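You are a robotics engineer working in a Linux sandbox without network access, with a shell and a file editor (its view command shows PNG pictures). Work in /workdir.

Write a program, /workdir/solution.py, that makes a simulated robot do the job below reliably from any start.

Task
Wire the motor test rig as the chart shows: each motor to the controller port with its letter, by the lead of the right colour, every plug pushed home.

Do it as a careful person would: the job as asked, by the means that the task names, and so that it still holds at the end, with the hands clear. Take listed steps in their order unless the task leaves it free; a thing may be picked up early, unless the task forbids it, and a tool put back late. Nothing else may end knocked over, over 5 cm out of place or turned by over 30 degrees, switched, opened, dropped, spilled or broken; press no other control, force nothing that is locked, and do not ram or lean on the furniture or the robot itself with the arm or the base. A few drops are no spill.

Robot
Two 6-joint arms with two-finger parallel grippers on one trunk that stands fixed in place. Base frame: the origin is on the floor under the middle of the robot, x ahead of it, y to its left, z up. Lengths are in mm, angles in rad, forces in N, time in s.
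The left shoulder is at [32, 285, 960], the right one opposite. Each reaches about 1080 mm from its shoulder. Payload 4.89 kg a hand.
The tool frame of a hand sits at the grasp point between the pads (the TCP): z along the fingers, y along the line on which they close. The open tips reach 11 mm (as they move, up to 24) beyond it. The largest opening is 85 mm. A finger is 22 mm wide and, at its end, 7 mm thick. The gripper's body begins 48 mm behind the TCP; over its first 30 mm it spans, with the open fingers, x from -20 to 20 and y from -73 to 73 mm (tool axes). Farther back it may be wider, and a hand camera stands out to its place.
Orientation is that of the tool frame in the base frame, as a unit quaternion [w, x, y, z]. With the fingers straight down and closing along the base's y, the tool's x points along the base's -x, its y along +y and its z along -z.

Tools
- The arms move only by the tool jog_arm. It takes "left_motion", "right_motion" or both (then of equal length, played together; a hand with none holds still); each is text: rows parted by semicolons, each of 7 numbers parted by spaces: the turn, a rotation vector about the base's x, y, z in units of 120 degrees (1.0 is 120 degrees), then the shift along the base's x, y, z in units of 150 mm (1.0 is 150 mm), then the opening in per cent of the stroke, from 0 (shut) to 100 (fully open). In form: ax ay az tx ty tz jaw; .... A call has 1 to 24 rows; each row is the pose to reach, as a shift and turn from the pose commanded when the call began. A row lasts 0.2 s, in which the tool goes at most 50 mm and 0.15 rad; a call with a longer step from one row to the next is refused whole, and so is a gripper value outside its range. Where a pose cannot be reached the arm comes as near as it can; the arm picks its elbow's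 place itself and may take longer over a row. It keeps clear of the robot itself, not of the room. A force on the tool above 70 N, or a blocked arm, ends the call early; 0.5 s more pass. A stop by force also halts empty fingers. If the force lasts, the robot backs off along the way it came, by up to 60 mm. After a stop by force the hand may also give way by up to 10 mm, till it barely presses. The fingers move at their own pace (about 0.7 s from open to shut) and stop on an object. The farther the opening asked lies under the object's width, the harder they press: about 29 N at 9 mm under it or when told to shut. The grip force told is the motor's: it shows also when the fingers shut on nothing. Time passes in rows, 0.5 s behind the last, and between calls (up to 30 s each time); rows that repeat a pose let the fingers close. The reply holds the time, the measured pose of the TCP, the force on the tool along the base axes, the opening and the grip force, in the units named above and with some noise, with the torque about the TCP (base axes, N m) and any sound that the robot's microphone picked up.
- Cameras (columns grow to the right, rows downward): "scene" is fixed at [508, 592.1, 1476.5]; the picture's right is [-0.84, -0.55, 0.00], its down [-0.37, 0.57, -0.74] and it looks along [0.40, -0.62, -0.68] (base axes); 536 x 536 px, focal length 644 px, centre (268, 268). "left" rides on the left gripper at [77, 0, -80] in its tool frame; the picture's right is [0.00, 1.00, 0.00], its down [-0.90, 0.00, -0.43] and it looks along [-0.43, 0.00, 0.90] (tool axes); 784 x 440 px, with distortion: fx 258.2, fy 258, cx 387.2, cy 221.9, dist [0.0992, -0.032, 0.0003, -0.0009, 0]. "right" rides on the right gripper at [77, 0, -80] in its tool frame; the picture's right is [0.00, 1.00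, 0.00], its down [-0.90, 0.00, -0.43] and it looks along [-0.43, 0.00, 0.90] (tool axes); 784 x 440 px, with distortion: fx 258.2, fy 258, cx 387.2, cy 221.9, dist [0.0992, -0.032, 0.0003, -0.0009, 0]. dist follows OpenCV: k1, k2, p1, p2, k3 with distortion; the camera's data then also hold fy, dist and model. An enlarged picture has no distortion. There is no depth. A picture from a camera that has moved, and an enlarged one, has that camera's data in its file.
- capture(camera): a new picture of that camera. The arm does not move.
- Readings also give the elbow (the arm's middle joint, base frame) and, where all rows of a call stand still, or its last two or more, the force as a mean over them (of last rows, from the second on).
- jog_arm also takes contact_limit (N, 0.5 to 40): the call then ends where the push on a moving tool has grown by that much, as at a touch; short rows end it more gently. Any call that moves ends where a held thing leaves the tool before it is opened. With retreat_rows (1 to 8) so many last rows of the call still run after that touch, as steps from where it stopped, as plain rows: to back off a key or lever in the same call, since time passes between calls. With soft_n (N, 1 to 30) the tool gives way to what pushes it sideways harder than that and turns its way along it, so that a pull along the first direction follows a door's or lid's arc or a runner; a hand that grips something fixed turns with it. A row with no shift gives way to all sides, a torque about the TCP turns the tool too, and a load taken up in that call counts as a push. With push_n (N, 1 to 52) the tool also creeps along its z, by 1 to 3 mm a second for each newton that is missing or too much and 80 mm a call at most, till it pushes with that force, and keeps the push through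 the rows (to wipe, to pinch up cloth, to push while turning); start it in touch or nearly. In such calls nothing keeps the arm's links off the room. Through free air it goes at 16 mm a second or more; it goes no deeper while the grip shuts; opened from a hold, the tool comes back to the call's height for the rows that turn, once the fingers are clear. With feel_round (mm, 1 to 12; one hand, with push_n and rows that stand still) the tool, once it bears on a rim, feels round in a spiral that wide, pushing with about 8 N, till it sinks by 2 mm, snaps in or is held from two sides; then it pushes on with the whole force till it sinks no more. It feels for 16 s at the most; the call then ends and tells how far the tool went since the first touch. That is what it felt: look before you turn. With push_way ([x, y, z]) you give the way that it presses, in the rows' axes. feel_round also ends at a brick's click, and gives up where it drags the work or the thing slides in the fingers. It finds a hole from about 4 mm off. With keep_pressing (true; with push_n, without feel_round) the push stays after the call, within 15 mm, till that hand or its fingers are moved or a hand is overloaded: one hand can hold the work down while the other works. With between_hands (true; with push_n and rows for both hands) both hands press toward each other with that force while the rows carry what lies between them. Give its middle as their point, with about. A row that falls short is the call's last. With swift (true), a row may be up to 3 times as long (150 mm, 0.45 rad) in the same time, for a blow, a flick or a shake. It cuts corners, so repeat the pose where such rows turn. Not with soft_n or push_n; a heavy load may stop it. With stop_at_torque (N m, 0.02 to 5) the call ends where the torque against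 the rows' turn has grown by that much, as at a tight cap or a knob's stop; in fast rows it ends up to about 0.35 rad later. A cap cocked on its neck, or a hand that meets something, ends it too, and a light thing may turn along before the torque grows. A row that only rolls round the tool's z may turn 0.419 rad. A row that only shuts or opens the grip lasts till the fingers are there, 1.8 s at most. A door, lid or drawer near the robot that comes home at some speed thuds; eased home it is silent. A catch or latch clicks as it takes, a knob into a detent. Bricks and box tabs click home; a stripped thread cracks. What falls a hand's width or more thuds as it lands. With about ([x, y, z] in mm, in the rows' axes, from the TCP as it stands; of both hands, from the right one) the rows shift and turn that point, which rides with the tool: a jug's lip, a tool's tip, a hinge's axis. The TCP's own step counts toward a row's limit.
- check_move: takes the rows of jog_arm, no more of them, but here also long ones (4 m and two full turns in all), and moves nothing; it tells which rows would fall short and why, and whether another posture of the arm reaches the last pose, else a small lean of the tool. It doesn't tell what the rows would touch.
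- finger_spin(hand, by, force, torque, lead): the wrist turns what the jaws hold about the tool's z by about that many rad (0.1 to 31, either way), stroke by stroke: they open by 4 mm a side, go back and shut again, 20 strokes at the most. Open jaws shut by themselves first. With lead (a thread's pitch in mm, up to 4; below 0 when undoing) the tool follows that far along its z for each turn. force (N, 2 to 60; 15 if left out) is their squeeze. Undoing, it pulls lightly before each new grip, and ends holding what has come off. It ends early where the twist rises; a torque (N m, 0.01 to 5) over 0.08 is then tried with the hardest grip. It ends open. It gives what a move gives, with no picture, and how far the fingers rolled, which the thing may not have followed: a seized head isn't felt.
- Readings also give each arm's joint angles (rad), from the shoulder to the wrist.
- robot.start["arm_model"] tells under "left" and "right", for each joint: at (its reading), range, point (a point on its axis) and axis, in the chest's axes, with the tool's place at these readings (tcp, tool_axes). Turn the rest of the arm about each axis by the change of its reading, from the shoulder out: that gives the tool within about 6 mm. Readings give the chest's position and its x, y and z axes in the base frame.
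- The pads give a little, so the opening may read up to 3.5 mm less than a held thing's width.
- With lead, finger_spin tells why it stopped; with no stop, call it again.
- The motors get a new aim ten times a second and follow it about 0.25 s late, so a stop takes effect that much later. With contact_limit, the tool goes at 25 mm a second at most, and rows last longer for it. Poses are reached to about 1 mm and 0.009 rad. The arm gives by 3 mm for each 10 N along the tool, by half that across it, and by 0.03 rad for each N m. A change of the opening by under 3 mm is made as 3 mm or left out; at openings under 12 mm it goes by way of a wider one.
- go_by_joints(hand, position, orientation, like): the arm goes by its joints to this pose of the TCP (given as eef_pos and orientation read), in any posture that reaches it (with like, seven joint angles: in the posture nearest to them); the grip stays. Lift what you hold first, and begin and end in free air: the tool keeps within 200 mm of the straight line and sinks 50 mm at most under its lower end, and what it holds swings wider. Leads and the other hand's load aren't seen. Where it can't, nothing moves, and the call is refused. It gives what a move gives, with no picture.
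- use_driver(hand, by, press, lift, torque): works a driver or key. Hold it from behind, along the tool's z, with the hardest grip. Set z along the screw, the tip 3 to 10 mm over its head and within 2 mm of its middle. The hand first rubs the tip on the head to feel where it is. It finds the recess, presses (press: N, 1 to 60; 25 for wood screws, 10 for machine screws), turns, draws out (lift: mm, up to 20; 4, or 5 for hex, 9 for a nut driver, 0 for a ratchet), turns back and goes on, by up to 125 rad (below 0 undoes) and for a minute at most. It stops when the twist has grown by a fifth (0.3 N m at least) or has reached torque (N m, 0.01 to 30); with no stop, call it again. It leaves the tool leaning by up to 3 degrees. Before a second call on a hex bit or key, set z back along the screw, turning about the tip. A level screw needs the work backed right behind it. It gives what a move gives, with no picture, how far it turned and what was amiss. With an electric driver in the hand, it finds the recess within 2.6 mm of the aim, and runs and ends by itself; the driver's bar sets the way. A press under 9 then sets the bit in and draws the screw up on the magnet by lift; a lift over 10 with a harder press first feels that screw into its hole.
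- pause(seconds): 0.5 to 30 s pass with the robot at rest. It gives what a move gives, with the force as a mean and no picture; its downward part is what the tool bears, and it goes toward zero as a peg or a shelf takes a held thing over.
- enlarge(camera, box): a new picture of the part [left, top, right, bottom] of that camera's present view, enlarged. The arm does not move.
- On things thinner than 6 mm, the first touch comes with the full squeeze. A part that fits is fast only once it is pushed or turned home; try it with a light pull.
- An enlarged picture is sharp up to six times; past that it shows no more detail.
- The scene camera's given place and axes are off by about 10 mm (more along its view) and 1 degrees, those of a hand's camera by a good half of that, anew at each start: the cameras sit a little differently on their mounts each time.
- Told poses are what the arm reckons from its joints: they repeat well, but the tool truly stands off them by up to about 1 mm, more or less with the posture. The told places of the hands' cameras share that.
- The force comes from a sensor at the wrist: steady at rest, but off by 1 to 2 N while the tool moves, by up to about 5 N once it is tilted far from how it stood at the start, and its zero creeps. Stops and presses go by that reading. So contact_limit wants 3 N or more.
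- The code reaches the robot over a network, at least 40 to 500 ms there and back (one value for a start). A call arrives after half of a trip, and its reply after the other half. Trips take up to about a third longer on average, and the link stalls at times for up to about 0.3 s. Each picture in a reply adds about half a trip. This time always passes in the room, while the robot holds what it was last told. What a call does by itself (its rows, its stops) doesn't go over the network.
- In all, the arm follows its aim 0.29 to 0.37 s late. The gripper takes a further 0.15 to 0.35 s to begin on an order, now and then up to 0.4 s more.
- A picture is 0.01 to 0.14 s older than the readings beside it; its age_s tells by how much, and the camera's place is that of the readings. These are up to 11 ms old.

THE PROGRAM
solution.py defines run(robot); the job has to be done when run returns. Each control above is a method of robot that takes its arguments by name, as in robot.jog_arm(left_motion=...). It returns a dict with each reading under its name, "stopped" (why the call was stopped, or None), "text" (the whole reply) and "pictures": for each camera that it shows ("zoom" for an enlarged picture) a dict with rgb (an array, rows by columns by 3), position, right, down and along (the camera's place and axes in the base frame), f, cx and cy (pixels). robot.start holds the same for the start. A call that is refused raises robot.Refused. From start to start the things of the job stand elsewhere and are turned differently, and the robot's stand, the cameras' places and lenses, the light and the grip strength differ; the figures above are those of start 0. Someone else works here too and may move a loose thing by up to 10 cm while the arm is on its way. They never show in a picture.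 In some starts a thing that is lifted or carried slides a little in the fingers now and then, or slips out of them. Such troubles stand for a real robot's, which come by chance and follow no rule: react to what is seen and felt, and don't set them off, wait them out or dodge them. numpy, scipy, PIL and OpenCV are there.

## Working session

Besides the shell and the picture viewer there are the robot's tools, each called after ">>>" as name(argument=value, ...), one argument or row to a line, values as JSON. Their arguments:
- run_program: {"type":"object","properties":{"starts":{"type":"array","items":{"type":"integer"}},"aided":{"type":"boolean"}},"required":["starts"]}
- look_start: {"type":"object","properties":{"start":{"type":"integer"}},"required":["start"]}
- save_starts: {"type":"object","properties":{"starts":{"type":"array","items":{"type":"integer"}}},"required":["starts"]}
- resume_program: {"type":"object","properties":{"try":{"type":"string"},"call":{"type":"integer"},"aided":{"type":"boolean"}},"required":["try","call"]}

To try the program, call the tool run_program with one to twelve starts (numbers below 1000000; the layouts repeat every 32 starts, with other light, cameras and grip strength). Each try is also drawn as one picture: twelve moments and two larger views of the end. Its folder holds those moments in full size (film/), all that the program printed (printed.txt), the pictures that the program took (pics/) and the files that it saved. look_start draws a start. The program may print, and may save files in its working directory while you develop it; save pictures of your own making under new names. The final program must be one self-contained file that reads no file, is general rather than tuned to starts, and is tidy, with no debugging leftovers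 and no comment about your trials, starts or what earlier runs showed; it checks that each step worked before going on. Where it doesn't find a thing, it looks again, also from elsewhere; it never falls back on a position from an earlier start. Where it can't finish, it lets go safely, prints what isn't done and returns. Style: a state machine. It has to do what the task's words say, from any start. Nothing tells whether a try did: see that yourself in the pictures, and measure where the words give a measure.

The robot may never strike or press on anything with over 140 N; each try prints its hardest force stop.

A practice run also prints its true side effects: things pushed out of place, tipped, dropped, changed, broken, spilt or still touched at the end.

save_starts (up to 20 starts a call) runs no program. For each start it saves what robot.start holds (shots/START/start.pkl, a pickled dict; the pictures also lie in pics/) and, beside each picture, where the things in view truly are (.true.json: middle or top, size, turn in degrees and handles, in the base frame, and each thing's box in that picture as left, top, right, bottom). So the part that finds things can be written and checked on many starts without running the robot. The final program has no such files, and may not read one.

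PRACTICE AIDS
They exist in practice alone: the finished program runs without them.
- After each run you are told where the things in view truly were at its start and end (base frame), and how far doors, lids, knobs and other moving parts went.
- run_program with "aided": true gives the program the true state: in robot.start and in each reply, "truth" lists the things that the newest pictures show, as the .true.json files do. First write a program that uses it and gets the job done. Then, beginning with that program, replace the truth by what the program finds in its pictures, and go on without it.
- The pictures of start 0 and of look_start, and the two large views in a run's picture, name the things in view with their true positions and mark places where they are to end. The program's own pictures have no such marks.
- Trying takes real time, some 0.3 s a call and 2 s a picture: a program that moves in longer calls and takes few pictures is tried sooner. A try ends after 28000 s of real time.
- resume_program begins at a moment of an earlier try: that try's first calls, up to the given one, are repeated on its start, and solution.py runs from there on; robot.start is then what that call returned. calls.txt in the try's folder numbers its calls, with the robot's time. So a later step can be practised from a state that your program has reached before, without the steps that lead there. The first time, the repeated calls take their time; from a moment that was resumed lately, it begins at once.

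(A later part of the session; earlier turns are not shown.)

```bash
cd /workdir && cat src/e_room.py src/f_plug.py
```

```text
# ---------------------------------------------------------------- keeping clear

class Room:
    """What the arms must keep clear of: the bench, the rig, the chart and each other."""

    def __init__(self, hands):
        self.hands, self.rig, self.chart = hands, None, None

    def boxes(self):
        rig = self.rig
        out = [(rig @ Pose(middle, np.eye(3)), half) for middle, half in RIG_BOXES]
        out.append((Pose([rig.p[0] + 360, 0, rig.p[2] - 25], np.eye(3)), (500, 1500, 25)))
        if self.chart is None:
            out.append((Pose(rig.p + [350, -80, 170], np.eye(3)), (150, 260, 170)))
        else:
            out.append((self.chart @ CHART_SHEET[0], CHART_SHEET[1]))
            out.append((Pose(np.r_[self.chart.p[:2] + [60, 0], rig.p[2] + 40], np.eye(3)), (110, 212, 40)))
        return out

    def clearance(self, hand, pose, gap=None, other=None):
        """Least distance of an arm to the room and to the other arm's balls."""
        balls = arm_balls(hand, pose, self.hands.opening[hand] if gap is None else gap)
        if balls is None:
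            return -100.0
        room = min(room_to_box(balls, frame, half) for frame, half in self.boxes())
        return room if other is None else min(room, room_between(balls, other))

    def other_arm(self, hand):
        other = OTHER[hand]
        return arm_balls(other, self.hands.aim[other], self.hands.opening[other], self.hands.joints(other))

    def ways(self, hand, stops):
        """Poses along a hand's way through some stops, or None if one of these is out of reach."""
        joints = [self.hands.joints(hand)] + [joints_for(hand, stop) for stop in stops]
        if any(q is None for q in joints):
            return None
        legs = [route(hand, *leg) for leg in zip([self.hands.aim[hand], *stops], stops, joints)]
        return [leg(s) for leg in legs for s in np.linspace(0, 1, 11)[1:]]

    @staticmethod
    def freest(choices, clearance, at_start, at_goal, enough):
        """The first way that keeps clear enough, else the clearest; it may be as tight as its start."""
        enough = min(enough, at_goal - 3, max(at_start - 3, 2.0))
        best, most = None, min(0.0, max(at_start - 1, -40.0))
        for choice in choices:
            clear = clearance(choice)
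            if clear > most:
                best, most = choice, clear
            if best is not None and most >= enough:
                break
        if best is None:
            raise Setback("there is no free way")
        return best

    def travel(self, hand, goal, avoid=np.zeros((0, 4)), **options):
        """Move one hand to a goal, by a detour if the straight way comes too near to something."""
        start, other = self.hands.aim[hand], np.vstack([self.other_arm(hand), avoid])
        middle = start.toward(goal, 0.5)
        aside = Y if hand == "left" else -Y
        detours = [[], [goal.backed(70)], [start.backed(70)], [start.backed(70), goal.backed(70)]]
        detours += [[middle.shifted(v)] for v in (100 * Z, -120 * X, 100 * Z - 120 * X, 150 * aside - 80 * X)]
        detours += [[start.shifted(v), goal.shifted(v)] for v in (100 * Z - 60 * X, -150 * X)]
        detours += [[start.backed(70), self.home(hand), goal.backed(70)], [self.home(hand)]]

        def least(poses):
            return min(self.clearance(hand, pose, other=other) for pose in poses) if poses else -100.0

        for stop in self.freest(detours, lambda stops: least(self.ways(hand, stops + [goal])),
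                                least([start]), least([goal]), 25.0):
            self.hands.move(hand, stop, speed=options.get("speed", 220.0))
        self.hands.move(hand, goal, **options)

    def pair_clearance(self, left, right, margin=0.03):
        """Least distance of both arms to the room and to each other at these two poses."""
        if min(ease("left", left), ease("right", right)) < margin:
            return -100.0
        balls = arm_balls("right", right, self.hands.opening["right"])
        return min(self.clearance("left", left, other=balls), self.clearance("right", right))

    def together(self, left, right, **options):
        """Move both hands at once, by a detour if the straight ways come too near to something."""
        start = [self.hands.aim[hand] for hand in HANDS]
        middle = [a.toward(b, 0.5) for a, b in zip(start, (left, right))]
        shifts = [(-60 * X,) * 2, (50 * Z - 50 * X,) * 2, (-40 * X, -40 * X - 50 * Y), (-130 * X,) * 2,
                  (50 * Y - 60 * Z, 0 * X), (80 * Y - 80 * Z, 20 * Z)]
        detours = [[]] + [[[pose.shifted(v) for pose, v in zip(middle, pair)]] for pair in shifts]

        def least(detour):
            ways = [self.ways(hand, list(stops)) for hand, stops in zip(HANDS, zip(*detour, (left, right)))]
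            return min(self.pair_clearance(*pair, 0.0) for pair in zip(*ways)) if all(ways) else -100.0

        for stop in self.freest(detours, least, self.pair_clearance(*start, 0.0), self.pair_clearance(left, right), 15.0):
            self.hands.go(*stop, **options)
        self.hands.go(left, right, **options)

    def home(self, hand):
        if hand == "left":
            return Pose([self.rig.p[0] - 200, 400, self.rig.p[2] + 290], leaning(0, 20 * DEG))
        return Pose([self.rig.p[0] - 200, -300, self.rig.p[2] + 290], leaning(0.2, 20 * DEG))

    def make_way(self, hand):
        """Take an empty hand well out of the other one's way."""
        self.travel(hand, self.home(hand).shifted(MIRROR[hand] @ [-60, -240, 60]))

    def look_from(self, hand, target, toward, lean, distance, width, above=12 * DEG, avoid=np.zeros((0, 4))):
        """A picture of a target from the free viewpoint that is most like the one asked for."""
        other = np.vstack([self.other_arm(hand), avoid])
        changes = itertools.product((0, 8, -8, 16, -16, 24, 34), (0, 12, -12, 25, -25, 40, -40), (0, 30, 70, 130))
        for tilt, swing, back in sorted(changes, key=lambda c: abs(c[0]) + abs(c[1]) + 0.3 * c[2]):
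            pose = viewpoint(target, toward + swing * DEG, lean + tilt * DEG, distance + back, above)
            if ease(hand, pose) > 0.06 and self.clearance(hand, pose, other=other) > 25:
                self.travel(hand, pose, avoid, rest=2)
                return self.hands.look(hand, target, width)
        raise Setback(f"the {hand} camera has no free viewpoint")


# ---------------------------------------------------------------- plugs

# Plug frame: in the middle of the body's front face, z along the blade, x across the broad faces' width.
PLUG_WIDE, PLUG_THIN, PLUG_BODY, BLADE = 15.0, 10.0, 17.0, 7.0
PLUG_PARTS = [(np.array([0, 0, -PLUG_BODY / 2]), np.array([PLUG_WIDE, PLUG_THIN, PLUG_BODY]) / 2),
              (np.array([0, 0, BLADE / 2]), np.array([11.8, 4.8, BLADE]) / 2),
              (np.array([0, 0, -PLUG_BODY - 12]), np.array([2.6, 2.6, 12]))]
PINCH = 4.5  # so much of the body's front end is between the right fingers
BEVEL = 0.15
PLUG_MIDDLE = PLUG_PARTS[0][0]
FLIP = Pose(np.zeros(3), turn(Z * math.pi))  # a plug looks the same from behind


def plug_edges():
    """Points on the edges of body and blade, with each edge's direction, its two faces' normals and its part."""
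    rows = []
    for part, (middle, half) in enumerate(PLUG_PARTS[:2]):
        for along in range(3):
            first, second = np.eye(3)[(along + 1) % 3], np.eye(3)[(along + 2) % 3]
            for a, b in itertools.product((first, -first), (second, -second)):
                if part == 0 or (a + b)[2] >= 0:
                    rows += [(middle + (a + b) * (half - BEVEL) + t * np.eye(3)[along], np.eye(3)[along], a, b, [part] * 3)
                             for t in np.linspace(1.2 - half[along], half[along] - 1.2, int(half[along] * 1.2) + 1)]
    points, directions, first, second, part = np.array(rows).transpose(1, 0, 2)
    return points, directions, first, second, part[:, 0]


PLUG_EDGES = plug_edges()


def finger_boxes(tool, gap):
    """Frames and half sizes of a hand's two finger ends, with a little to spare."""
    return [(tool @ Pose([0, side * (gap / 2 + 4), TIP - 24], np.eye(3)), np.array([12.2, 3.7, 25.2])) for side in (-1, 1)]


def visible_edges(view, plug, fingers=(), with_blade=False):
    """The plug's edge points in view, their outward normals in the picture, and which are on its outline."""
    points, directions, first, second, part = PLUG_EDGES
    sight = plug.to_local(view.pose.p) - points
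    sight /= np.linalg.norm(sight, axis=1, keepdims=True)
    facing = np.column_stack([np.sum(first * sight, 1), np.sum(second * sight, 1)])
    outline = facing.min(1) < 0
    shown = np.where(outline, facing.max(1) > 0, facing.min(1) > 0.15)
    start = points + (BEVEL + 0.05) * (first + second)
    for frame, half in fingers:
        enter, leave = crossing(frame.to_local(plug.to_world(start)), sight @ plug.R.T @ frame.R, half)
        shown &= (enter > leave) | (leave < 0)
    for n, (middle, half) in enumerate(PLUG_PARTS):
        enter, leave = crossing(start - middle, sight, half)
        shown &= (enter > leave) | (leave < 0) & (n < 2)
        outline &= (enter > leave) | (part == n) if with_blade else part == 0
    world = plug.to_world(points)
    shown &= view.shows(world)
    pixels = view.project(world[shown])
    along = view.project(plug.to_world(points + directions)[shown]) - pixels
    normals = along[:, ::-1] * [1, -1] / (np.linalg.norm(along, axis=1, keepdims=True) + 1e-9)
    outward = view.project(plug.to_world(points + first + second)[shown]) - pixels
    normals *= np.where(np.sum(normals * outward, 1, keepdims=True) < 0, -1, 1)
    return world[shown], pixels, normals, outline[shown]


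class Sighting:
    """A picture, prepared for finding plugs of one colour near a point."""

    def __init__(self, view, colour, near, fingers=()):
        self.view, self.scale, self.fingers = view, view.scale(near), fingers
        self.map, self.with_blade = lead_map(view.rgb, colour, self.scale), colour == "white"
        self.tones = np.sqrt(blur(view.rgb, max(0.5, 0.12 * self.scale)) / WHITE + 0.01)
        thick = cv2.erode(blur(self.map, 0.7 * self.scale), disc(2.8 * self.scale))
        self.solid = blur(thick, 1.5 * self.scale) * view.clear

    def edge_offsets(self, plug, slip, reach, fine):
        """How far (mm) the picture's edges lie from the plug's, and how clear they are."""
        world, pixels, normals, outline = visible_edges(self.view, plug, self.fingers, self.with_blade)
        if not fine:
            world, pixels, normals, outline = world[outline], pixels[outline], normals[outline], outline[outline]
        step, side = (0.125, 3) if fine else (0.5, 3)
        steps = np.arange(-round(reach / step) - side, round(reach / step) + side + 1) * step
        if not len(world):
            return world, normals, np.zeros(0), np.zeros(0)
        lines = pixels[:, None] + (slip + normals[:, None] * steps[:, None]) * self.scale

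        def fall(profile):
            count = len(steps) - 2 * side
            return sum(profile[:, side - k:][:, :count] - profile[:, side + k:][:, :count]
                       for k in range(1, side + 1)) / side

        if fine:
            contrast = np.linalg.norm(fall(sample(self.tones, lines)), axis=2)
            strength = contrast / (contrast.max(1, keepdims=True) + 0.03)
        else:
            strength = np.maximum(fall(sample(self.map, lines)), 0)
        offsets = steps[side:-side]
        strength = strength * np.exp(-0.5 * (offsets / reach) ** 2)
        best = strength.argmax(1)
        peak = np.maximum(strength - 0.7 * strength.max(1, keepdims=True), 0)
        peak *= np.abs(np.arange(len(offsets)) - best[:, None]) <= side
        return world, normals, peak @ offsets / (peak.sum(1) + 1e-9), strength.max(1)

    def fill(self, plug, slip=0.0):
        """How well the colour fills the plug's body and stops at its outline (0..1)."""
        _, pixels, normals, outline = visible_edges(self.view, plug, self.fingers, self.with_blade)
        if outline.sum() < 6:
            return 0.0
        inside, outside = (sample(self.map, pixels[outline] + self.scale * (slip + d * normals[outline]))
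                           for d in (-1.2, 1.5))
        return float(np.mean(inside) - np.mean(outside))

    def tail(self, plug, slip=0.0):
        """How well the colour shows where the cord leaves the plug (0..1)."""
        pixels = self.view.project(plug.to_world([(0, 0, -PLUG_BODY - d) for d in (4, 8, 12, 16)]))
        return float(np.mean(sample(self.map, pixels + self.scale * slip)))


# A plug's pose; by how much (mm) each picture shows it aside of that; the share of its edges found in each.
Fit = collections.namedtuple("Fit", "plug slips agreement")


def fit_plug(sightings, plug, reaches, fine, firmness=(0.02,) * 6, slips=()):
    """Move a plug pose until its edges lie on the pictures'; firmness holds it to where it began.

    Each picture may slip a little as a whole, so that a swing or a camera's error does not twist the result.
    """
    start, count = plug, len(sightings)
    slips = np.vstack([np.reshape(slips, (-1, 2)), np.zeros((count - len(slips), 2))])
    firmness = np.r_[firmness, np.full(2 * count, 0.4 if count > 1 else 1e3)]
    for reach in reaches:
        middle, rows, offsets, weights = plug.to_world(PLUG_MIDDLE), [], [], []
        for n, sighting in enumerate(sightings):
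            world, normals, offset, strength = sighting.edge_offsets(plug, slips[n], reach, fine)
            camera = sighting.view.pose
            v = camera.to_local(world)
            push = np.column_stack([normals, -np.sum(normals * v[:, :2], 1) / v[:, 2]]) @ camera.R.T
            push *= (sighting.view.f / sighting.scale / v[:, 2])[:, None]
            rows.append(np.hstack([push @ plug.R, np.cross(world - middle, push) @ plug.R / 10,
                                   np.kron(np.eye(count)[n], normals)]))
            offsets.append(offset)
            weights.append(strength ** 2)
        ends = np.cumsum([len(offset) for offset in offsets])
        rows, offsets, weights = np.vstack(rows), np.concatenate(offsets), np.concatenate(weights)
        drift = np.r_[(middle - start.to_world(PLUG_MIDDLE)) @ plug.R, 10 * turn_between(start.R, plug.R) @ plug.R,
                      slips.ravel()]
        change = np.zeros(len(drift))
        for tolerance in (reach, reach / 2, reach / 4, reach / 4):
            trust = weights / (1 + ((offsets - rows @ change) / tolerance) ** 2)
            change = np.linalg.solve(rows.T * trust @ rows + np.diag(firmness + 0.03),
                                     rows.T * trust @ offsets - firmness * drift)
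        plug = plug.turned(plug.R @ change[3:6] / 10, middle).shifted(plug.R @ change[:3])
        slips += change[6:].reshape(-1, 2)
        found = np.split(np.sqrt(weights) * (np.abs(offsets - rows @ change) < 0.3), ends[:-1])
    return Fit(plug, slips, np.array([part.sum() / max(len(part), 1) for part in found]))


def polish(sightings, fit, reaches=(1.0, 0.7, 0.7, 0.5)):
    """The best of several fits that begin a little turned about the plug's axis."""
    fits = [fit_plug(sightings, fit.plug @ Pose(np.zeros(3), turn(Z * spin * DEG)), reaches, True, slips=fit.slips)
            for spin in (0, -4, 4, -9, 9)]
    return max(fits, key=lambda fit: fit.agreement.mean())


def plug_places(sightings, middle, reach, floor=0.05):
    """Points within reach (mm) of a middle where the pictures show something as thick as a plug, the best first."""
    steps = np.arange(-reach, reach + 1, max(3.0, reach / 50))
    grid = middle + np.stack(np.meshgrid(steps, steps, steps, indexing="ij"), -1)
    score = np.prod([floor + s.view.sample(grid, s.solid) * s.view.shows(grid) for s in sightings], 0)
    peaks = (score == ndimage.maximum_filter(score, 7)) & (score > (floor + 0.2) ** len(sightings))
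    score *= 1 - 0.25 * np.linalg.norm(grid - middle, axis=-1) / reach
    return grid[peaks][np.argsort(-score[peaks])]


def find_plug(sightings, expected, reach, askew):
    """The best fit for a plug within reach (mm) of the expected one and tilted by up to askew from it; its score."""
    window = sheet(np.zeros(2), np.array([1, 0]), np.array([0, 1]), 17, 17, 1.0).reshape(-1, 2) + 0.5
    tilts = [np.zeros(3)] + [angle * way for angle in np.arange(0.5, askew + 0.1, 0.5)
                             for way in RING[::1 if math.sin(angle) > 0.7 else 2]]
    turns = [expected.R @ turn(tilt) @ turn(Z * spin) for tilt in tilts for spin in np.arange(4) * math.pi / 4]
    best = (0.0, None)
    for place in plug_places(sightings, expected.to_world(PLUG_MIDDLE), reach)[:6]:
        masses = [sample(s.solid, s.view.project(place) + window * s.scale) ** 2 + 1e-6 for s in sightings]
        slips = [mass @ window / mass.sum() for mass in masses]
        poses = [Pose(place - R @ (PLUG_MIDDLE + d * Z), R) for R in turns for d in (0, 3)]

        def looks(pose, slips):
            return np.mean([0.5 * s.fill(pose, d) + 0.3 * s.tail(pose, d) for s, d in zip(sightings, slips)])

        for pose in sorted(poses, key=lambda p: -looks(p, slips))[:10 if askew < 1 else 24]:
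            fit = fit_plug(sightings, pose, (5, 3, 2, 2), False, slips=slips)
            for plug in (fit.plug, fit.plug.backed(3)):
                fine = fit_plug(sightings, plug, (1.5, 1.0, 0.7), True, slips=fit.slips)
                merit = fine.agreement.mean() + looks(fine.plug, fine.slips) - 0.03 * max(0, np.abs(fine.slips).max() - 2)
                best = max(best, (merit, fine), key=lambda pair: pair[0])
    merit, fit = best
    if fit is not None:
        plug = fit.plug if fit.plug.R[:, 0] @ expected.R[:, 0] > 0 else fit.plug @ FLIP
        fit = polish(sightings, fit._replace(plug=plug))
    return fit, merit


def slide(sighting, plug, across):
    """How far a plug has slid along its axis between fingers that close in a direction across it."""
    firmness = np.r_[np.where(np.abs(across @ plug.R[:, :2]) > 0.7, 0.02, 3.0), 0.02, 50, 50, 50]
    fits = [fit_plug([sighting], plug.backed(-far), (1.0, 0.7, 0.5), True, firmness) for far in np.arange(-6, 10, 1.5)]
    slides = [plug.to_local(fit.plug.p)[2] for fit in fits]
    return slides[np.argmax([fit.agreement[0] + 0.5 * sighting.fill(fit.plug) - 0.015 * abs(far)
                             for fit, far in zip(fits, slides)])]


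def cord_behind(sightings, plug, length):
    """The point of the cord that far behind a plug, and the cord's direction there toward the plug."""
    along = np.arange(6, length + 12, 2.0)[:, None]
    bends = sheet(np.zeros(3), X, Y, 1.7, 1.7, 0.03).reshape(-1, 1, 3) / length
    bends = bends[np.linalg.norm(bends[:, 0], axis=1) < 0.85 / length]
    angle = 2 * np.linalg.norm(bends, axis=2, keepdims=True) * along + 1e-6
    aside = 2 * bends * along ** 2 * (1 - np.cos(angle)) / angle ** 2
    arcs = plug.to_world(aside - Z * (PLUG_BODY + along * np.sin(angle) / angle))
    best = arcs[np.prod([s.view.sample(arcs, blur(s.map, 1.5 * s.scale)) for s in sightings], 0).sum(1).argmax()]
    at = np.abs(along[:, 0] - length).argmin()
    return best[at], unit(best[at - 1] - best[at + 1])


def squared(plug, across):
    """A plug turned so that the faces nearest to being square to a direction are so exactly."""
    shares = across @ plug.R
    axis = np.abs(shares).argmax()
    return plug.turned(cross(plug.R[:, axis] * np.sign(shares[axis]), across), plug.to_world(PLUG_MIDDLE))


def nose_grip(slant):
    """The tool pose in the plug's frame that pinches the narrow faces' front end, from the side and a little above."""
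    R = axes(math.sin(slant) * Z - math.cos(slant) * Y, Z)
    return Pose(-PINCH * Z - R @ [-11, 0, TIP - 9], R)


def plug_grip(slant, side, short=3.0):
    """The tool pose in the plug's frame: slanted from the plug's axis toward one side, the camera by the blade.

    The fingers' foremost corners stay short of the body's front face by so many mm.
    """
    R = axes(math.cos(slant) * Z - math.sin(slant) * side, Z)
    return Pose(-short * Z - R @ [11, 0, TIP], R)
```

```bash
cd /workdir && cat src/b_rig.py src/d_leads.py src/dev.py src/main.py src/chaos.py
```

```text
# ---------------------------------------------------------------- the rig

BENCH_HEIGHT = 750.0  # first guess; the rig's sockets give the measured one
PORT_PITCH, MOTOR_PITCH, ROW_GAP = 36.0, 57.0, 60.0
PORT_HEIGHT, MOTOR_HEIGHT = 44.0, 68.0
# Socket mouths, ports first, from left to right. Rig frame: on the bench under the middle port, x to the motors.
SOCKETS = np.array([(0, PORT_PITCH * k, PORT_HEIGHT) for k in (2, 1, 0, -1, -2)]
                   + [(ROW_GAP, MOTOR_PITCH * k, MOTOR_HEIGHT) for k in (2, 1, 0, -1, -2)])
MOTOR_GRIP, MOTOR_DEPTH = (69.5, 0, 61), 43.0  # the TCP's place for lifting the rig, and the width there
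RIG_CORNERS = np.array([(x, y, z) for x, z in ((-41, 0), (-41, 12), (45, 70), (100, 66), (112, 42), (112, 0))
                        for y in (-147, 147)])
# Middles and half sizes of the board, the controller, its ports and the motors.
RIG_BOXES = [((35, 0, 5), (76, 146, 5)), ((-10, 0, 17), (25, 100, 17)), ((0, 0, 22), (10, 82, 22)),
             ((72, 0, 31), (26, 138, 31)), ((60, 0, 34), (10, 124, 34))]


def find_slots(view):
    """Pixel middles of the dark, convex holes in bright patches."""
    grey = blur(view.rgb.min(2), 0.7)
    reach = int(view.f / 25) | 1
    bright = (grey > 0.58 * cv2.dilate(grey, np.ones((reach, reach), np.uint8))) & (grey > 40)
    contours, tree = cv2.findContours(bright.astype(np.uint8), cv2.RETR_CCOMP, cv2.CHAIN_APPROX_NONE)
    middles = []
    for contour, links in zip(contours, tree[0] if contours else ()):
        m = cv2.moments(contour)
        size = m["m00"] / view.f ** 2
        if links[3] >= 0 and 1e-4 < size < 8e-3 and m["m00"] > 0.88 * cv2.contourArea(cv2.convexHull(contour)):
            middles.append((m["m10"] / m["m00"], m["m01"] / m["m00"]))
    return np.array(middles).reshape(-1, 2)


def match_slots(view, slots, rig, tolerance):
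    """The sockets that have a slot within tolerance (mm) of where they should show, and those slots."""
    if not len(slots):
        return np.zeros(0, int), slots
    sockets = rig.to_world(SOCKETS)
    apart = np.linalg.norm(view.project(sockets)[:, None] - slots, axis=2) / view.scale(sockets.mean(0))
    seen = np.flatnonzero(apart.min(1) < tolerance)
    return seen, slots[apart.argmin(1)[seen]]


def pair_slots(view, rig):
    """Like match_slots, for a camera or a rig that may be off by some 30 mm."""
    slots = find_slots(view)
    expected = view.project(rig.to_world(SOCKETS))
    scale = view.scale(rig.to_world(SOCKETS.mean(0)))
    shifts = sorted((s - e for s in slots for e in expected if norm(s - e) < 34 * scale), key=norm) or [np.zeros(2)]
    shift = max(shifts, key=lambda d: len(match_slots(view, slots - d, rig, 7)[0]))
    seen, pixels = match_slots(view, slots - shift, rig, 7)
    if len(seen) < 5 or seen.min() > 4 or seen.max() < 5:
        return seen[:0], pixels[:0]
    warp = cv2.estimateAffine2D(pixels + shift, expected[seen], ransacReprojThreshold=2.5 * scale)[0]
    if warp is None:
        return seen[:0], pixels[:0]
    seen, pixels = match_slots(view, slots @ warp[:, :2].T + warp[:, 2], rig, 3)
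    return seen, np.linalg.solve(warp[:, :2], (pixels - warp[:, 2]).T).T


def rig_frame(x):
    return Pose(x[:3], turn(Z * x[3]))


def spot_rig(view):
    """The rig's frame from one picture, or None."""
    slots = find_slots(view)
    best, most = None, 6
    for bench in BENCH_HEIGHT + np.array([0, -25, 25, -50, 50]):
        points = view.on_level(slots, bench + PORT_HEIGHT)
            for steps in (2, 3, 4):
                if abs(norm(a - b) / steps - PORT_PITCH) > 2.5:
                    continue
                for first in range(5 - steps):
                    middle = a + (b - a) * (2 - first) / steps
                    x = np.r_[middle[:2], bench, azimuth(a - b) - math.pi / 2]
                    count = len(match_slots(view, slots, rig_frame(x), 7)[0])
                    if count > most:
                        best, most = x, count
    if best is None:
        return None
    seen, pixels = match_slots(view, slots, rig_frame(best), 7)
    return rig_frame(least_squares(lambda x: (view.project(rig_frame(x).to_world(SOCKETS[seen])) - pixels).ravel(),
                                   best, loss="soft_l1").x)


def calibrate(views, rig):
    """Fit the rig's frame and how the cameras sit on their mounts to pictures (hand, view) of the slots."""
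    matches = [(hand, view, *pair_slots(view, rig)) for hand, view in views]
    matches = [m for m in matches if len(m[2]) >= 5]
    if sum(m[0] == "left" for m in matches) < 3 or sum(m[0] == "right" for m in matches) < 1:
        raise Setback("too few pictures show the rig's sockets")

    def mounts(x):
        return {h: Pose(m[:3], turn(m[3:] / 300)) for h, m in zip(HANDS, x[4:].reshape(2, 6))}

    def misfit(x):
        sockets, mount, out = rig_frame(x).to_world(SOCKETS), mounts(x), []
        for hand, view, seen, pixels in matches:
            view.pose = view.told @ mount[hand]
            out.append((view.project(sockets[seen]) - pixels).ravel() * (1.0 if hand == "left" else 0.3))
        return np.concatenate(out + [0.15 * x[4:]])

    fit = least_squares(misfit, np.r_[rig.p, azimuth(rig.R[:, 0]), np.zeros(12)], loss="soft_l1", x_scale="jac")
    if np.median(np.abs(misfit(fit.x))) > 1.2:
        raise Setback("the pictures of the rig do not agree")
    return rig_frame(fit.x), mounts(fit.x)


def socket_white(views, rig):
    """The colour in which these pictures show the white sockets."""
    rims = rig.to_world(SOCKETS[:, None] + [[0, 6, 0], [0, -6, 0]]).reshape(-1, 3)
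    return np.median(np.vstack([view.sample(rims[view.shows(rims)]) for view in views]), axis=0)


def find_plugs(view, colour, scale):
    """Pixel middles of the patches of a colour that are too thick for a cord."""
    mask = (lead_map(view.rgb, colour, scale) > 0.5).astype(np.uint8)
    return cv2.connectedComponentsWithStats(cv2.morphologyEx(mask, cv2.MORPH_OPEN, disc(3.8 * scale)))[3][1:]


def track_rig(view, rig, plugs):
    """The rig's frame, brought up to date by its empty slots and its plugs (socket: colour); the sockets seen."""
    scale, yaw = view.scale(rig.to_world(SOCKETS.mean(0))), azimuth(rig.R[:, 0])
    pixels = {c: find_plugs(view, c, scale) for c in set(plugs.values())}
    pixels[None] = find_slots(view)
    filled = np.isin(np.arange(len(SOCKETS)), list(plugs))
    marks = SOCKETS + np.outer(filled, Z) * PLUG_BODY / 2
    found = np.full((len(marks), 1 + max(map(len, pixels.values())), 3), 1e6)
    for k, mark in enumerate(marks):
        points = view.on_level(pixels[plugs.get(k)], rig.p[2] + mark[2])
        found[k, :len(points)] = points

    def pairs(x):
        apart = np.linalg.norm(found - rig_frame(x).to_world(marks)[:, None], axis=2)
        seen = np.flatnonzero(apart.min(1) < 4.5)
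        return seen, found[seen, apart.argmin(1)[seen]]

    def merit(x):
        moved = norm(x[:3] - rig.p) + 100 * abs(x[3] - yaw)
        return len(pairs(x)[0]) - moved / 150 - 1.1 * (moved > 12)

    guesses = [np.r_[rig.p, yaw]]
    for k, spin in itertools.product(range(len(marks)), np.arange(-30, 31, 2) * DEG):
        origins = found[k] - turn(Z * (yaw + spin)) @ marks[k]
        guesses += [np.r_[origin, yaw + spin] for origin in origins if norm(origin - rig.p) < 140]
    best = max(guesses, key=merit)
    seen, points = pairs(best)

    def flat(v):
        return rig_frame([*v[:2], rig.p[2], v[2]])

    def misfit(v):
        # A plug's middle is known far less well than a slot's.
        apart = (flat(v).to_world(marks[seen]) - points) * np.where(filled[seen], 0.1, 1.0)[:, None]
        return np.r_[apart.ravel(), (v - best[[0, 1, 3]]) * [0.15, 0.15, 20]]

    return flat(least_squares(misfit, best[[0, 1, 3]], loss="soft_l1", x_scale=[1, 1, 0.01]).x), list(seen)


# ---------------------------------------------------------------- leads on the bench

def hue_gap(rgb, colour):
    """Angle between each pixel's colour and a given one."""
    length = np.linalg.norm(rgb, axis=-1) + 1e-3
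    return np.arccos(np.clip(rgb @ unit(colour).astype(np.float32) / length, -1, 1))


def ground(level, scale):
    """The median of a 0..1 image over some 50 mm round each pixel."""
    shrink = min(1.0, 0.5 / scale)
    small = cv2.resize(np.clip(level, 0, 1) * 255, None, fx=shrink, fy=shrink, interpolation=cv2.INTER_AREA)
    small = cv2.medianBlur(small.astype(np.uint8), max(3, int(50 * scale * shrink) | 1))
    return cv2.resize(small.astype(np.float32) / 255, level.shape[::-1])


def lead_map(rgb, colour, scale):
    """How much each pixel looks like a slim thing of this colour (0..1), at scale pixels per mm."""
    rgb = blur(rgb, max(0.6, 0.4 * scale))
    gap = hue_gap(rgb, COLOURS[colour])
    if colour == "white":
        level = rgb.min(2) / (1.3 * WHITE) / (1 + (gap / (7 * DEG)) ** 2)
        return np.clip(np.log((level + 0.02) / np.maximum(ground(level, scale) + 0.02, 0.18)) / 0.7, 0, 1)
    level = np.clip(rgb.max(2) / (0.1 * WHITE) - 0.6, 0, 1) / (1 + (gap / (11 * DEG)) ** 4)
    return np.clip(level - ground(level, scale), 0, 1)


FAR = 170  # no point of a cord is farther from a plug


def spread(seeds, mask):
    """Distance in pixels from the seeds, measured inside the mask."""
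    distance = np.where(seeds, 0, FAR).astype(np.float32)
    reached = seeds.astype(np.uint8)
    for step in range(1, FAR):
        grown = cv2.dilate(reached, disc(1) if step % 3 else None) & mask
        distance[(grown > 0) & (reached == 0)] = step
        reached |= grown
    return distance


# Points along a cord; there, its azimuth toward the nearer plug, its straightness and its length to that plug;
# whether part of the lead is under the rig; how much it looks like a whole lead.
Lead = collections.namedtuple("Lead", "spots courses straight from_plug pinned score")


class BenchMap:
    """The bench from straight above, one pixel a mm, made from one picture."""

    def __init__(self, view, centre, rig, chart):
        self.points = sheet(np.r_[centre[:2], rig.p[2] + 2], -Y, -X, 720, 520, 1.0)
        rgb, self.seen = view.sample(self.points), view.shows(self.points)
        outline = self.cells(view.on_level(view.project(rig.to_world(RIG_CORNERS)), rig.p[2]))
        self.rig = cv2.fillConvexPoly(np.zeros(self.seen.shape, np.uint8), cv2.convexHull(outline.astype(np.int32)), 1)
        paper = chart @ CHART_SHEET[0]
        eye = paper.to_local(view.pose.p)
        enter, leave = crossing(eye, paper.to_local(self.points) - eye, np.add(CHART_SHEET[1], 3))
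        self.seen &= (self.rig == 0) & ((enter > leave) | (leave < 0))
        plain = self.seen & (hue_gap(rgb, COLOURS["white"]) < 12 * DEG)
        if plain.sum() < 2000:
            raise Setback("the picture does not show the bench")
        bench = np.median(rgb[plain], axis=0)
        rgb[~self.seen] = bench
        self.maps = {c: lead_map(rgb, c, 1.0) for c in COLOURS}
        self.masks = {c: (m > 0.5).astype(np.uint8) for c, m in self.maps.items()}
        leads = np.maximum.reduce(list(self.masks.values()))
        outside, inside = (cv2.distanceTransform(mask, cv2.DIST_L2, 5) for mask in (1 - leads, leads))
        self.free = np.where(leads, 0.5 - inside, outside - 0.5)  # mm to the nearest lead
        rgb = blur(rgb, 2.0)
        floor = (rgb @ [1.0, -1.25, 0] > 0) & self.seen
        beyond = floor.sum(1) > np.maximum(0.55 * self.seen.sum(1), 40)
        self.edge = self.points[beyond, 0, 0].max(initial=0.0)
        self.bare = self.seen & (hue_gap(rgb, bench) < 8 * DEG) & (rgb.max(2) > 0.4 * bench.max()) & (self.free > 1)

    def cells(self, points):
        """Column and row of points on the bench."""
        return (self.points[0, 0, :2] - np.asarray(points)[..., :2])[..., ::-1]

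    def lead(self, colour):
        """The lead of a colour, or None if nothing in view looks like it."""
        own = cv2.morphologyEx(self.masks[colour], cv2.MORPH_CLOSE, disc(1))
        others = np.maximum.reduce([m for c, m in self.masks.items() if c != colour])
        joined = own | cv2.dilate(others, disc(2)) & cv2.morphologyEx(cv2.dilate(own, disc(2)), cv2.MORPH_CLOSE, disc(9))
        thickness = cv2.distanceTransform(own, cv2.DIST_L2, 5)
        plugs = cv2.morphologyEx(own, cv2.MORPH_OPEN, disc(5))
        level = blur(self.maps[colour], 1.5)
        gy, gx = np.gradient(level)
        xx, yy, xy = blur(gx * gx, 4), blur(gy * gy, 4), blur(gx * gy, 4)
        across = 0.5 * np.arctan2(2 * xy, xx - yy)
        straight = np.hypot(xx - yy, 2 * xy) / (xx + yy + 1e-6)
        cell = np.stack(np.meshgrid(np.arange(own.shape[1]), np.arange(own.shape[0])), -1)
        step = np.stack([np.cos(across), np.sin(across)], -1)
        cord = ((level >= sample(level, cell + step)) & (level >= sample(level, cell - step)) & (straight > 0.5)
                & (thickness > 0.9) & (cv2.dilate(plugs, disc(3)) == 0))
        labels, count = ndimage.label(joined | cv2.dilate(self.rig, disc(3)), np.ones((3, 3)))
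        length, bulk = (np.bincount(labels[m > 0], minlength=count + 1) for m in (cord, plugs))
        score = np.minimum(length, 280) - 0.3 * np.abs(bulk - 600) - 1000 * (bulk < 120)
        score[0] = -np.inf
        best = score.argmax()
        pinned = bool(np.any(labels[self.rig > 0] == best))
        if score[best] < -30 or length[best] < (25 if pinned else 70):
            return None
        whole = (labels == best) & joined
        rows, columns = np.nonzero(whole)
        cut = np.s_[rows.min():rows.max() + 1, columns.min():columns.max() + 1]
        from_plug = np.zeros(own.shape)
        from_plug[cut] = spread(plugs[cut] & whole[cut], whole[cut])
        cord &= (whole > 0) & (from_plug < FAR)
        spots, distance = self.points[cord], from_plug[cord]
        courses = -across[cord]
        apart = spots[None] - spots[:, None]
        ahead = apart[..., 0] * np.cos(courses)[:, None] + apart[..., 1] * np.sin(courses)[:, None]
        rising = np.sum(ahead * (distance - distance[:, None]) * (np.linalg.norm(apart, axis=2) < 8), axis=1) > 0
        return Lead(spots, wrap(courses + math.pi * rising), straight[cord], distance, pinned, score[best])

    def unfit(self, colour, later):
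        """How bad each pixel is as a place for the lead of a colour; it may lie on leads that are taken later."""
        own, beneath = (cv2.dilate(np.maximum.reduce([self.masks[c] for c in colours]), disc(7)) > 0
                        for colours in ([colour], [colour, *later]))
        taken = cv2.dilate(np.where(self.bare | own, 0, np.where(beneath, 0.25, 1)).astype(np.float32), disc(5))
        return taken + np.float32(4) * ((cv2.dilate(self.rig, disc(20)) > 0) | (self.points[..., 0] < self.edge + 20))

    def crowding(self, middle, course, width):
        """How much leads are in the way of fingers set down round a point: under them, or more than one between them."""
        across = heading(course + math.pi / 2)
        free = sample(self.free, self.cells(sheet(middle + 0.5 * across, across, heading(course), 30, width, 1.0)))
        room = min(free[:, :8].min(), free[:, -8:].min())
        return 20 * max(0, 4 - room) ** 2 + 2000 * max(0, np.mean(free[:, 8:-8] < 0) - 0.42)

    def crossed(self, colour, spot, course, length):
        """Whether another lead crosses the cord between a spot and its plug."""
        cells = self.cells(spot + np.arange(0, length + 15, 2.0)[:, None] * heading(course))
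        return any(np.sum(sample(mask, cells)) > 1 for c, mask in self.masks.items() if c not in (colour, "white"))


def hooked_lead(views, colour, others, points, level):
    """Those of the points that lie on another lead which hangs on the lead of this colour; the bench is at level."""
    scales = [view.scale(points.mean(0)) for view in views]
    maps = {c: [cv2.dilate(lead_map(view.rgb, c, scale), disc(2 * scale)) for view, scale in zip(views, scales)]
            for c in (colour, *others)}

    def aloft(tints):
        found = points
        for view, tint in zip(views, tints):
            found = found[view.shows(found) & (view.sample(found, tint) > 0.5)]
        for (view, _), (other, tint) in itertools.permutations(zip(views, tints), 2):
            below = view.on_level(view.project(found), level)
            found = found[~other.shows(below) | (other.sample(below, cv2.dilate(tint, disc(2))) < 0.3)]
        return found

    own, hooked = aloft(maps[colour]), points[:0]
    for c in others if len(own) else ():
        found = aloft([tint * (1 - mine) for tint, mine in zip(maps[c], maps[colour])])
        apart = cKDTree(own).query(found)[0]
        if len(found) > 20: print("  aloft", c, len(own), len(found), np.sum(apart < 25), np.sum(apart < 60))  #dbg
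        if np.sum(apart < 25) > 12 and len(found) > max(70, len(hooked)):
            hooked = found
    return hooked


def desc(p): return f"p={p.p} tilt={math.acos(np.clip(-p.R[2,2],-1,1))/DEG:.1f} nose={p.R[:,2]} wide_az={azimuth(p.R[:,0])/DEG:.1f}"
# ---- hooks
import pickle, time, os
_T0 = time.time()
_N = [0]
TAG = ['']
np.set_printoptions(precision=2, suppress=True, linewidth=200)
say = print
def print(*a, file=None):
    with open('log.txt', 'a') as f: say(*a, file=file or f)
_look = Hands.look
def _save(name, obj):
    pickle.dump(obj, open(name, 'wb'))
def _dlook(self, hand, target, width, **o):
    v = _look(self, hand, target, width, **o)
    _N[0] += 1
    v.n = _N[0]
    import sys
    tag = sys._getframe(1).f_code.co_name
    rec = dict(n=v.n, tag=tag, note=TAG[0], hand=hand, jpg=cv2.imencode('.png', np.clip(v.rgb * self.white[hand] / WHITE + .5, 0, 255).astype(np.uint8)[:, :, ::-1])[1], white=self.white[hand], f=v.f, centre=v.centre, told=(v.told.p, v.told.R), pose=(v.pose.p, v.pose.R),
               tools={h: (self.measured(h).p, self.measured(h).R, self.gap(h)) for h in HANDS}, target=np.array(target), clock=self.reply['clock'])
    _save('v%03d.pkl' % v.n, rec)
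    return v
Hands.look = _dlook
_play = Hands.play
def _dplay(self, paths, **o):
    import sys
    try: r = _play(self, paths, **o)
    except Setback as e: r = e
    with open('moves.txt', 'a') as f:
        fr = sys._getframe(1); names = []
        while fr and len(names) < 4: names.append(fr.f_code.co_name); fr = fr.f_back
        for h in paths:
            print('#%d' % CALLS[0], '%.1f' % self.reply['clock'], 'rt%.0f' % (time.time() - _T0), '<'.join(names), h, len(paths[h]), paths[h][-1].p.round(1), self.measured(h).p, 'F', self.force(h), 'gap', self.gap(h), o or '', r or '',
              [l for l in self.reply['text'].split('\n') if not l.startswith(('left', 'right', 'chest', 'clock'))] or '', file=f)
    if isinstance(r, Setback): raise r
    return r
Hands.play = _dplay

CALLS = [0]
RESUME = None
KEEP_BENCH = [False]
class _Counted:
    def __init__(self, robot): self._r = robot; self.start = robot.start; self.Refused = robot.Refused
    def __getattr__(self, name):
        f = getattr(self._r, name)
        def g(**k):
            r = f(**k)
            CALLS[0] += 1
            return r
        return g
class _P(pickle.Pickler):
    def persistent_id(self, o):
        if isinstance(o, _Counted): return 'robot'
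        if isinstance(o, type) and globals().get(o.__name__) is o: return 'C' + o.__name__
class _U(pickle.Unpickler):
    def persistent_load(self, k): return _ROBOT[0] if k == 'robot' else globals()[k[1:]]
_ROBOT = [None]
def _checkpoint(job, name):
    import copy, io, zlib
    j = copy.copy(job); h = j.hands = copy.copy(job.hands); j.lead = None; j.bench = job.bench if name not in ('choose_lead', 'find_rig') and KEEP_BENCH[0] else None
    h.reply = {k: v for k, v in h.reply.items() if k not in ('pictures', 'truth')}
    h.lens = {k: dict(v, rgb=np.zeros(v['rgb'].shape[:2] + (0,))) for k, v in h.lens.items()}
    j.room = copy.copy(j.room); j.room.hands = h
    b = io.BytesIO(); _P(b, 1).dump((j, name, CALLS[0], _N[0]))
    open('state_%03d_%s.bin' % (CALLS[0], name), 'wb').write(zlib.compress(b.getvalue()))
def begin(robot):
    import io, zlib
    robot = _ROBOT[0] = _Counted(robot)
    if RESUME is None:
        job = Job(robot); return job, job.find_rig
    job, name, CALLS[0], _N[0] = min((_U(io.BytesIO(zlib.decompress(r))).load() for r in RESUME), key=lambda s: sum(norm(np.subtract(robot.start[h + '_eef_pos'], s[0].hands.reply[h + '_eef_pos'])) for h in HANDS) + abs(robot.start['clock'] - s[0].hands.reply['clock']))
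    print('resumed', name, np.array(robot.start.get('left_eef_pos', [0, 0, 0])) - job.hands.reply['left_eef_pos'], np.array(robot.start.get('right_eef_pos', [0, 0, 0])) - job.hands.reply['right_eef_pos'])
    return job, getattr(job, name)
def truth_of(job, cam='left'):
    t = job.hands.robot.capture(camera=cam).get('truth') or []
    return [(x['centre'], x.get('yaw'), x.get('tilt')) for x in (t['things'] if isinstance(t, dict) else t) if x['name'] == job.colour + ' plug']
PEEK = []
def peek(job, name, width=620):
    robot = job.hands.robot
    s = job.__dict__.get('scene')
    if s is None:
        s = robot.capture(camera='scene')['pictures']['scene']; s = job.scene = {k: v for k, v in s.items() if k != 'rgb'}
    d = job.rig.to_world([10, -90, 170]) - s['position']
    v = np.array([d @ s['right'], d @ s['down'], d @ s['along']])
    c = v[:2] / v[2] * s['f'] + [s['cx'], s['cy']]; h = min(width / 2 * s['f'] / v[2], 267)
    c = np.clip(c, h, 536 - h)
    p = robot.enlarge(camera='scene', box=[int(x) for x in (*(c - h), *(c + h))])['pictures']['zoom']
    cv2.imwrite('peek_%03d_%s.jpg' % (CALLS[0], name), p['rgb'][:, :, ::-1])
def steps(job, state, until=None):
    while state is not None and state.__name__ != until:
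        TAG[0] = job.colour
        _checkpoint(job, state.__name__)
        print('--', state.__name__, job.colour, 'call', CALLS[0], 'pic', _N[0] + 1, 't', job.hands.reply['clock'])
        name = state.__name__
        state = state()
        if name in PEEK: peek(job, name)
    if state is not None: _checkpoint(job, state.__name__)
    return state
def resync(job, robot):
    h = job.hands; h.reply = robot.start
    for k in HANDS: h.aim[k] = h.measured(k)
def said(job): return [l[:90] for l in job.hands.reply["text"].split("\n") if not l.startswith(("left", "right", "chest", "clock"))]

TRU = [False]
def tru(job, tag, plug=None):
    if not TRU[0]: return
    t = job.hands.robot.capture(camera='scene').get('truth') or []
    t = [x for x in (t['things'] if isinstance(t, dict) else t) if x['name'] == job.colour + ' plug']
    if plug is not None and t:
        x = min(t, key=lambda x: norm(x['centre'] - plug.p))
        say(' ', tag, 'off', plug.to_local(x['centre']) - [0, 0, -5.5], x['centre'], x.get('yaw'), x.get('tilt'))
    elif t:
        x = min(t, key=lambda x: x['centre'][2]); say(' ', tag, x['centre'], x.get('yaw'), x.get('tilt'))
def things(job, *names):
    t = job.hands.robot.capture(camera='scene').get('truth') or []
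    return [x for x in (t['things'] if isinstance(t, dict) else t) if x['name'] in names]
def rig_state(job, tag, hand='left'):
    r = job.rig; F = job.hands.force(hand) @ r.R
    t = things(job, 'motor test rig', 'red plug')
    say(tag, 'hand', r.to_local(job.hands.measured(hand).p).round(), 'F', F.round(1), *[(r.to_local(x['centre']).round(), x.get('yaw')) if 'rig' in x['name'] else r.to_local(x['centre']).round() for x in t])
def inhand(job, socket):
    plug = job.hands.measured('left') @ job.held['left']
    v = job.hands.look('left', plug.to_world(PLUG_MIDDLE + 5 * Z), 60)
    _save('held%03d.pkl' % v.n, dict(held=(job.held['left'].p, job.held['left'].R), socket=socket, colour=job.colour, rig=(job.rig.p, job.rig.R)))

PEEK += ['plug_port', 'fetch_lead', 'return_rig']
def run(robot):
    import traceback
    job, state = begin(robot)
    n = 0
    while state is not None:
        try:
            state = steps(job, state)
        except Setback as e:
            tb = [f.name for f in traceback.extract_tb(e.__traceback__)][2:]
            print('SETBACK', job.colour, tb, e); say('SETBACK', CALLS[0], job.colour, '>'.join(tb[:3]), e)
            peek(job, 'fail'); n += 1
            state = job.recover if n < 8 else job.stop if n == 8 else None
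    say('filled', len(job.filled), 'todo', job.todo, 'real', round(time.time() - _T0))
PLAN = {(551.7, 97.6, 1047.9): '78351', (550.8, 103.3, 1075.6): '87643', (712.9, 271.1, 1011.1): '31787', (694.8, 273.4, 1015.8): '14878', (587.6, 230.5, 1048.5): '63586', (530.7, 180.2, 1103.1): '56738', (596.2, 369.0, 1070.7): '78787', (562.0, 202.2, 1067.3): '87878'}

PEEK += ['plug_port', 'fetch_lead', 'return_rig', 'find_loose', 'recover']
def lose(job, hand):
    h = job.hands
    for gap in (h.gap(hand) + 16, 0):
        h.reply = h.robot.jog_arm(**{hand + '_motion': '; '.join(['0 0 0 0 0 0 %.1f' % (100 * gap / STROKE)] * 5)})
    print('FAULT', hand, h.gap(hand))
def arm_faults(plan):
    left = dict(zip(['green', 'yellow', 'red', 'white', 'blue'], plan))
    def due(job, k):
        if left.get(job.colour) == k:
            del left[job.colour]; say('fault', k, job.colour, CALLS[0]); return True
    def after(name, *faults):
        f = getattr(Job, name)
        def g(self, *a, **o):
            r = f(self, *a, **o)
            for k, hand, *cond in faults:
                if all(c(*a) for c in cond) and due(self, k): lose(self, hand)
            return r
        g.__name__ = name; setattr(Job, name, g)
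    after('lift_lead', ('1', 'right')); after('take_first', ('2', 'left')); after('let_hang', ('3', 'left'))
    after('pinch_second', ('4', 'left'), ('5', 'right')); after('plug_motor', ('7', 'right'))
    after('check_rig', ('6', 'left', lambda s: s >= 5), ('8', 'left', lambda s: s < 5))
def run(robot):
    import traceback
    for p, plan in PLAN.items():
        if norm(np.subtract(p, robot.start['left_eef_pos'])) < 1: arm_faults(plan)
    job, state = begin(robot)
    n = 0
    while state is not None:
        try:
            state = steps(job, state)
        except (Setback, robot.Refused, ValueError, LookupError, cv2.error) as e:
            tb = [f.name for f in traceback.extract_tb(e.__traceback__) if f.name not in ('g', '_dplay')][2:]
            print('SETBACK', job.colour, tb, repr(e)); say('SB', CALLS[0], job.colour, '>'.join(tb[:2]), str(e)[:44] if isinstance(e, Setback) else repr(e))
            peek(job, 'fail'); n += 1
            state = job.recover if n < 20 else job.stop if n == 20 else None
    say('filled', len(job.filled), 'todo', job.todo, 'real', round(time.time() - _T0))
```

```bash
cd /workdir && cat st.py lib.py | head -80; ls runs | tail -15; ls runs/055_start39 | grep state | head -40; cat runs/055_start39/log.txt | head -60
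```

```text
exec(open('lib.py').read())
import zlib,io
class _U(pickle.Unpickler):
    def persistent_load(self, k): return None if k == 'robot' else globals()[k[1:]]
def state(f): return _U(io.BytesIO(zlib.decompress(open(glob.glob(f)[0],'rb').read()))).load()[0]

def cases(kind):
    import re
    out=[]
    for f in sorted(glob.glob('runs/*/log.txt')):
        run=f.split('/')[1]
        if run<'024': continue
        for l in open(f):
            w=l.split()
            if re.match('-- '+kind,l): out.append((run,int(w[4]),int(w[6]),w[2]))
    return out
import glob,pickle,os,time
for _f in sorted(glob.glob('/workdir/src/[a-h]_*.py')):
    if os.path.basename(_f)[1]=='_': exec(compile(open(_f).read(),_f,'exec'))
from mont import mont
np.set_printoptions(precision=2,suppress=True,linewidth=200)
def load(run,n):
    r=pickle.load(open(glob.glob(f'/workdir/runs/{run}')[0]+f'/v{n:03d}.pkl','rb'))
    v=View.__new__(View);v.rgb=cv2.imdecode(r['jpg'],1)[:,:,::-1].astype(np.float32);v.rgb=(v.rgb*(WHITE/r.get('white',WHITE))).astype(np.float32);v.f=r['f'];v.centre=r['centre']
    v.told=Pose(*r['told']);v.pose=Pose(*r['pose']);v.r=r;v.n=n;v.hand=r['hand'];v.tag=r['tag']
    v.tools={h:Pose(*t[:2]) for h,t in r['tools'].items()};v.gaps={h:t[2] for h,t in r['tools'].items()}
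    v.clear=np.ones(v.rgb.shape[:2],np.float32);v.hide(placed(v.tools[v.hand],hand_balls(v.gaps[v.hand])[:FINGER_BALLS]))
    return v
def loadall(run): return [load(run,int(f[-7:-4])) for f in sorted(glob.glob(f'/workdir/runs/{run}/v???.pkl'))]
def bgr(v): return np.ascontiguousarray(np.clip(v.rgb if hasattr(v,'rgb') else v,0,255).astype(np.uint8)[:,:,::-1])
def dots(im,uv,col=(255,0,255),r=2):
    for u in np.reshape(uv,(-1,2)): cv2.circle(im,(int(u[0]*8),int(u[1]*8)),int(r*8),col,-1,cv2.LINE_AA,3)
    return im
def crop(v,plug,w=50,edges=True,extra=None):
    c=v.project(plug.to_world(PLUG_MIDDLE));s=v.scale(plug.p);k=300/(w*s)
    M=np.array([[k,0,150-k*c[0]],[0,k,150-k*c[1]]]);im=cv2.warpAffine(bgr(v),M,(300,300),flags=cv2.INTER_CUBIC)
    if edges: dots(im,visible_edges(v,plug)[1]*k+M[:,2],r=.9)
    if extra is not None: dots(im,v.project(extra)*k+M[:,2],(0,255,255),r=1.2)
    return im
exec(open('/workdir/src/dev.py').read().split('# ---- hooks')[0])
054_start57
054_start61
054_start62
055_start38
055_start39
055_start42
055_start48
055_start49
055_start50
055_start54
055_start55
055_start57
055_start58
055_start61
055_start62
state_000_find_rig.bin
state_002_measure_rig.bin
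state_018_study_chart.bin
state_020_clear_rig.bin
state_030_shift_rig.bin
state_051_find_rig.bin
state_053_measure_rig.bin
state_069_clear_rig.bin
state_079_shift_rig.bin
state_103_recover.bin
state_109_find_rig.bin
state_119_measure_rig.bin
state_135_clear_rig.bin
state_140_choose_lead.bin
state_144_pick_cord.bin
state_151_lift_lead.bin
state_152_unhook.bin
state_156_take_first.bin
state_169_let_hang.bin
state_172_pinch_second.bin
state_185_plug_motor.bin
state_198_take_second.bin
state_210_plug_port.bin
state_225_choose_lead.bin
state_227_pick_cord.bin
state_234_dip_end.bin
state_238_lift_lead.bin
state_239_unhook.bin
state_247_take_first.bin
state_259_let_hang.bin
state_261_recover.bin
state_266_let_hang.bin
state_267_pinch_second.bin
state_279_plug_motor.bin
state_294_take_second.bin
state_306_plug_port.bin
state_321_choose_lead.bin
state_323_pick_cord.bin
state_330_lift_lead.bin
state_331_unhook.bin
-- find_rig None call 0 pic 1 t 0.0
-- measure_rig None call 2 pic 2 t 1.9
-- study_chart None call 18 pic 9 t 30.9
-- clear_rig None call 20 pic 10 t 34.0
pinned [(np.float64(273.7), 'red')]
-- shift_rig red call 30 pic 14 t 51.4
carry (True, 68)
carry (True, 91)
carry (False, 90)
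carry (False, 89)
carry (False, 90)
carry (False, 92)
-- find_rig red call 51 pic 20 t 86.5
-- measure_rig red call 53 pic 21 t 90.4
-- clear_rig red call 69 pic 28 t 120.3
pinned [(np.float64(-7.899999999999999), 'white')]
-- shift_rig white call 79 pic 32 t 138.2
carry None
carry None
carry None
carry None
carry None
carry None
carry None
SETBACK white ['shift_rig', 'release', 'move', 'go', 'check_arrival'] Setback('the left arm did not get where it should')
-- recover white call 103 pic 39 t 169.5
-- find_rig white call 109 pic 39 t 179.6
-- measure_rig white call 119 pic 44 t 191.7
-- clear_rig white call 135 pic 51 t 221.9
pinned []
-- choose_lead white call 140 pic 53 t 230.2
lead 258 False ['blue']
-- pick_cord green call 144 pic 55 t 236.6
touch 2.14752486575253 lean 0.0 [  40.47 -472.59    2.  ]
-- lift_lead green call 151 pic 56 t 246.9
-- unhook green call 152 pic 56 t 252.1
-- take_first green call 156 pic 58 t 258.7
plug fit 0.0 None
plug fit 1.5121820540705035 (array([0.79, 0.82]), array([ 0.39, -0.11, -0.31,  0.24]))
plug p=[  8.74 -27.85 -58.05] tilt=14.9 nose=[-0.03 -0.25 -0.97] wide_az=-96.5
close fit [0.81 0.81 0.81] [-0.67  0.81  1.09] [-0.01 -0.28 -0.03]
gap 14.7
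-- let_hang green call 169 pic 62 t 279.9
-- pinch_second green call 172 pic 62 t 288.6
plug fit 1.4688508848848427 (array([0.75, 0.73]), array([ 0.08,  0.22, -0.27, -0.13]))
plug p=[ 3.19  1.18 -8.66] tilt=6.5 nose=[ 0.09  0.06 -0.99] wide_az=0.6
close fit [0.69 0.72 0.69] [ 0.46  0.09 -0.24] [ 0.16  2.02 -0.29]
gap 15.0
-- plug_motor green call 185 pic 65 t 315.2
rig [0.19 0.62 0.  ] 0.17453853930770594 [9]
slide -0.3087379991949485
pushed 12 {} [ 0.14 -0.11  5.2 ] [-2.4  0.7 14.3] []
pushed 22 {} [-0.08 -0.38  0.09] [-1.6 -0.1 15.5] ['heard: snap']
pushed 1 {} [-0.12 -0.44  0.17] [0.9 0.7 2.2] []
-- take_second green call 198 pic 67 t 342.5
plug fit 1.4662824424168064 (array([0.69, 0.82]), array([ 0.07,  0.13,  0.  , -0.14]))
plug p=[ 0.06 -1.27  0.64] tilt=1.9 nose=[-0.03  0.   -1.  ] wide_az=-10.2
close fit [0.69 0.8  0.76] [-0.16  0.06  0.2 ] [-0.07 -0.05 -0.12]
gap 10.1
-- plug_port green call 210 pic 70 t 362.8
```

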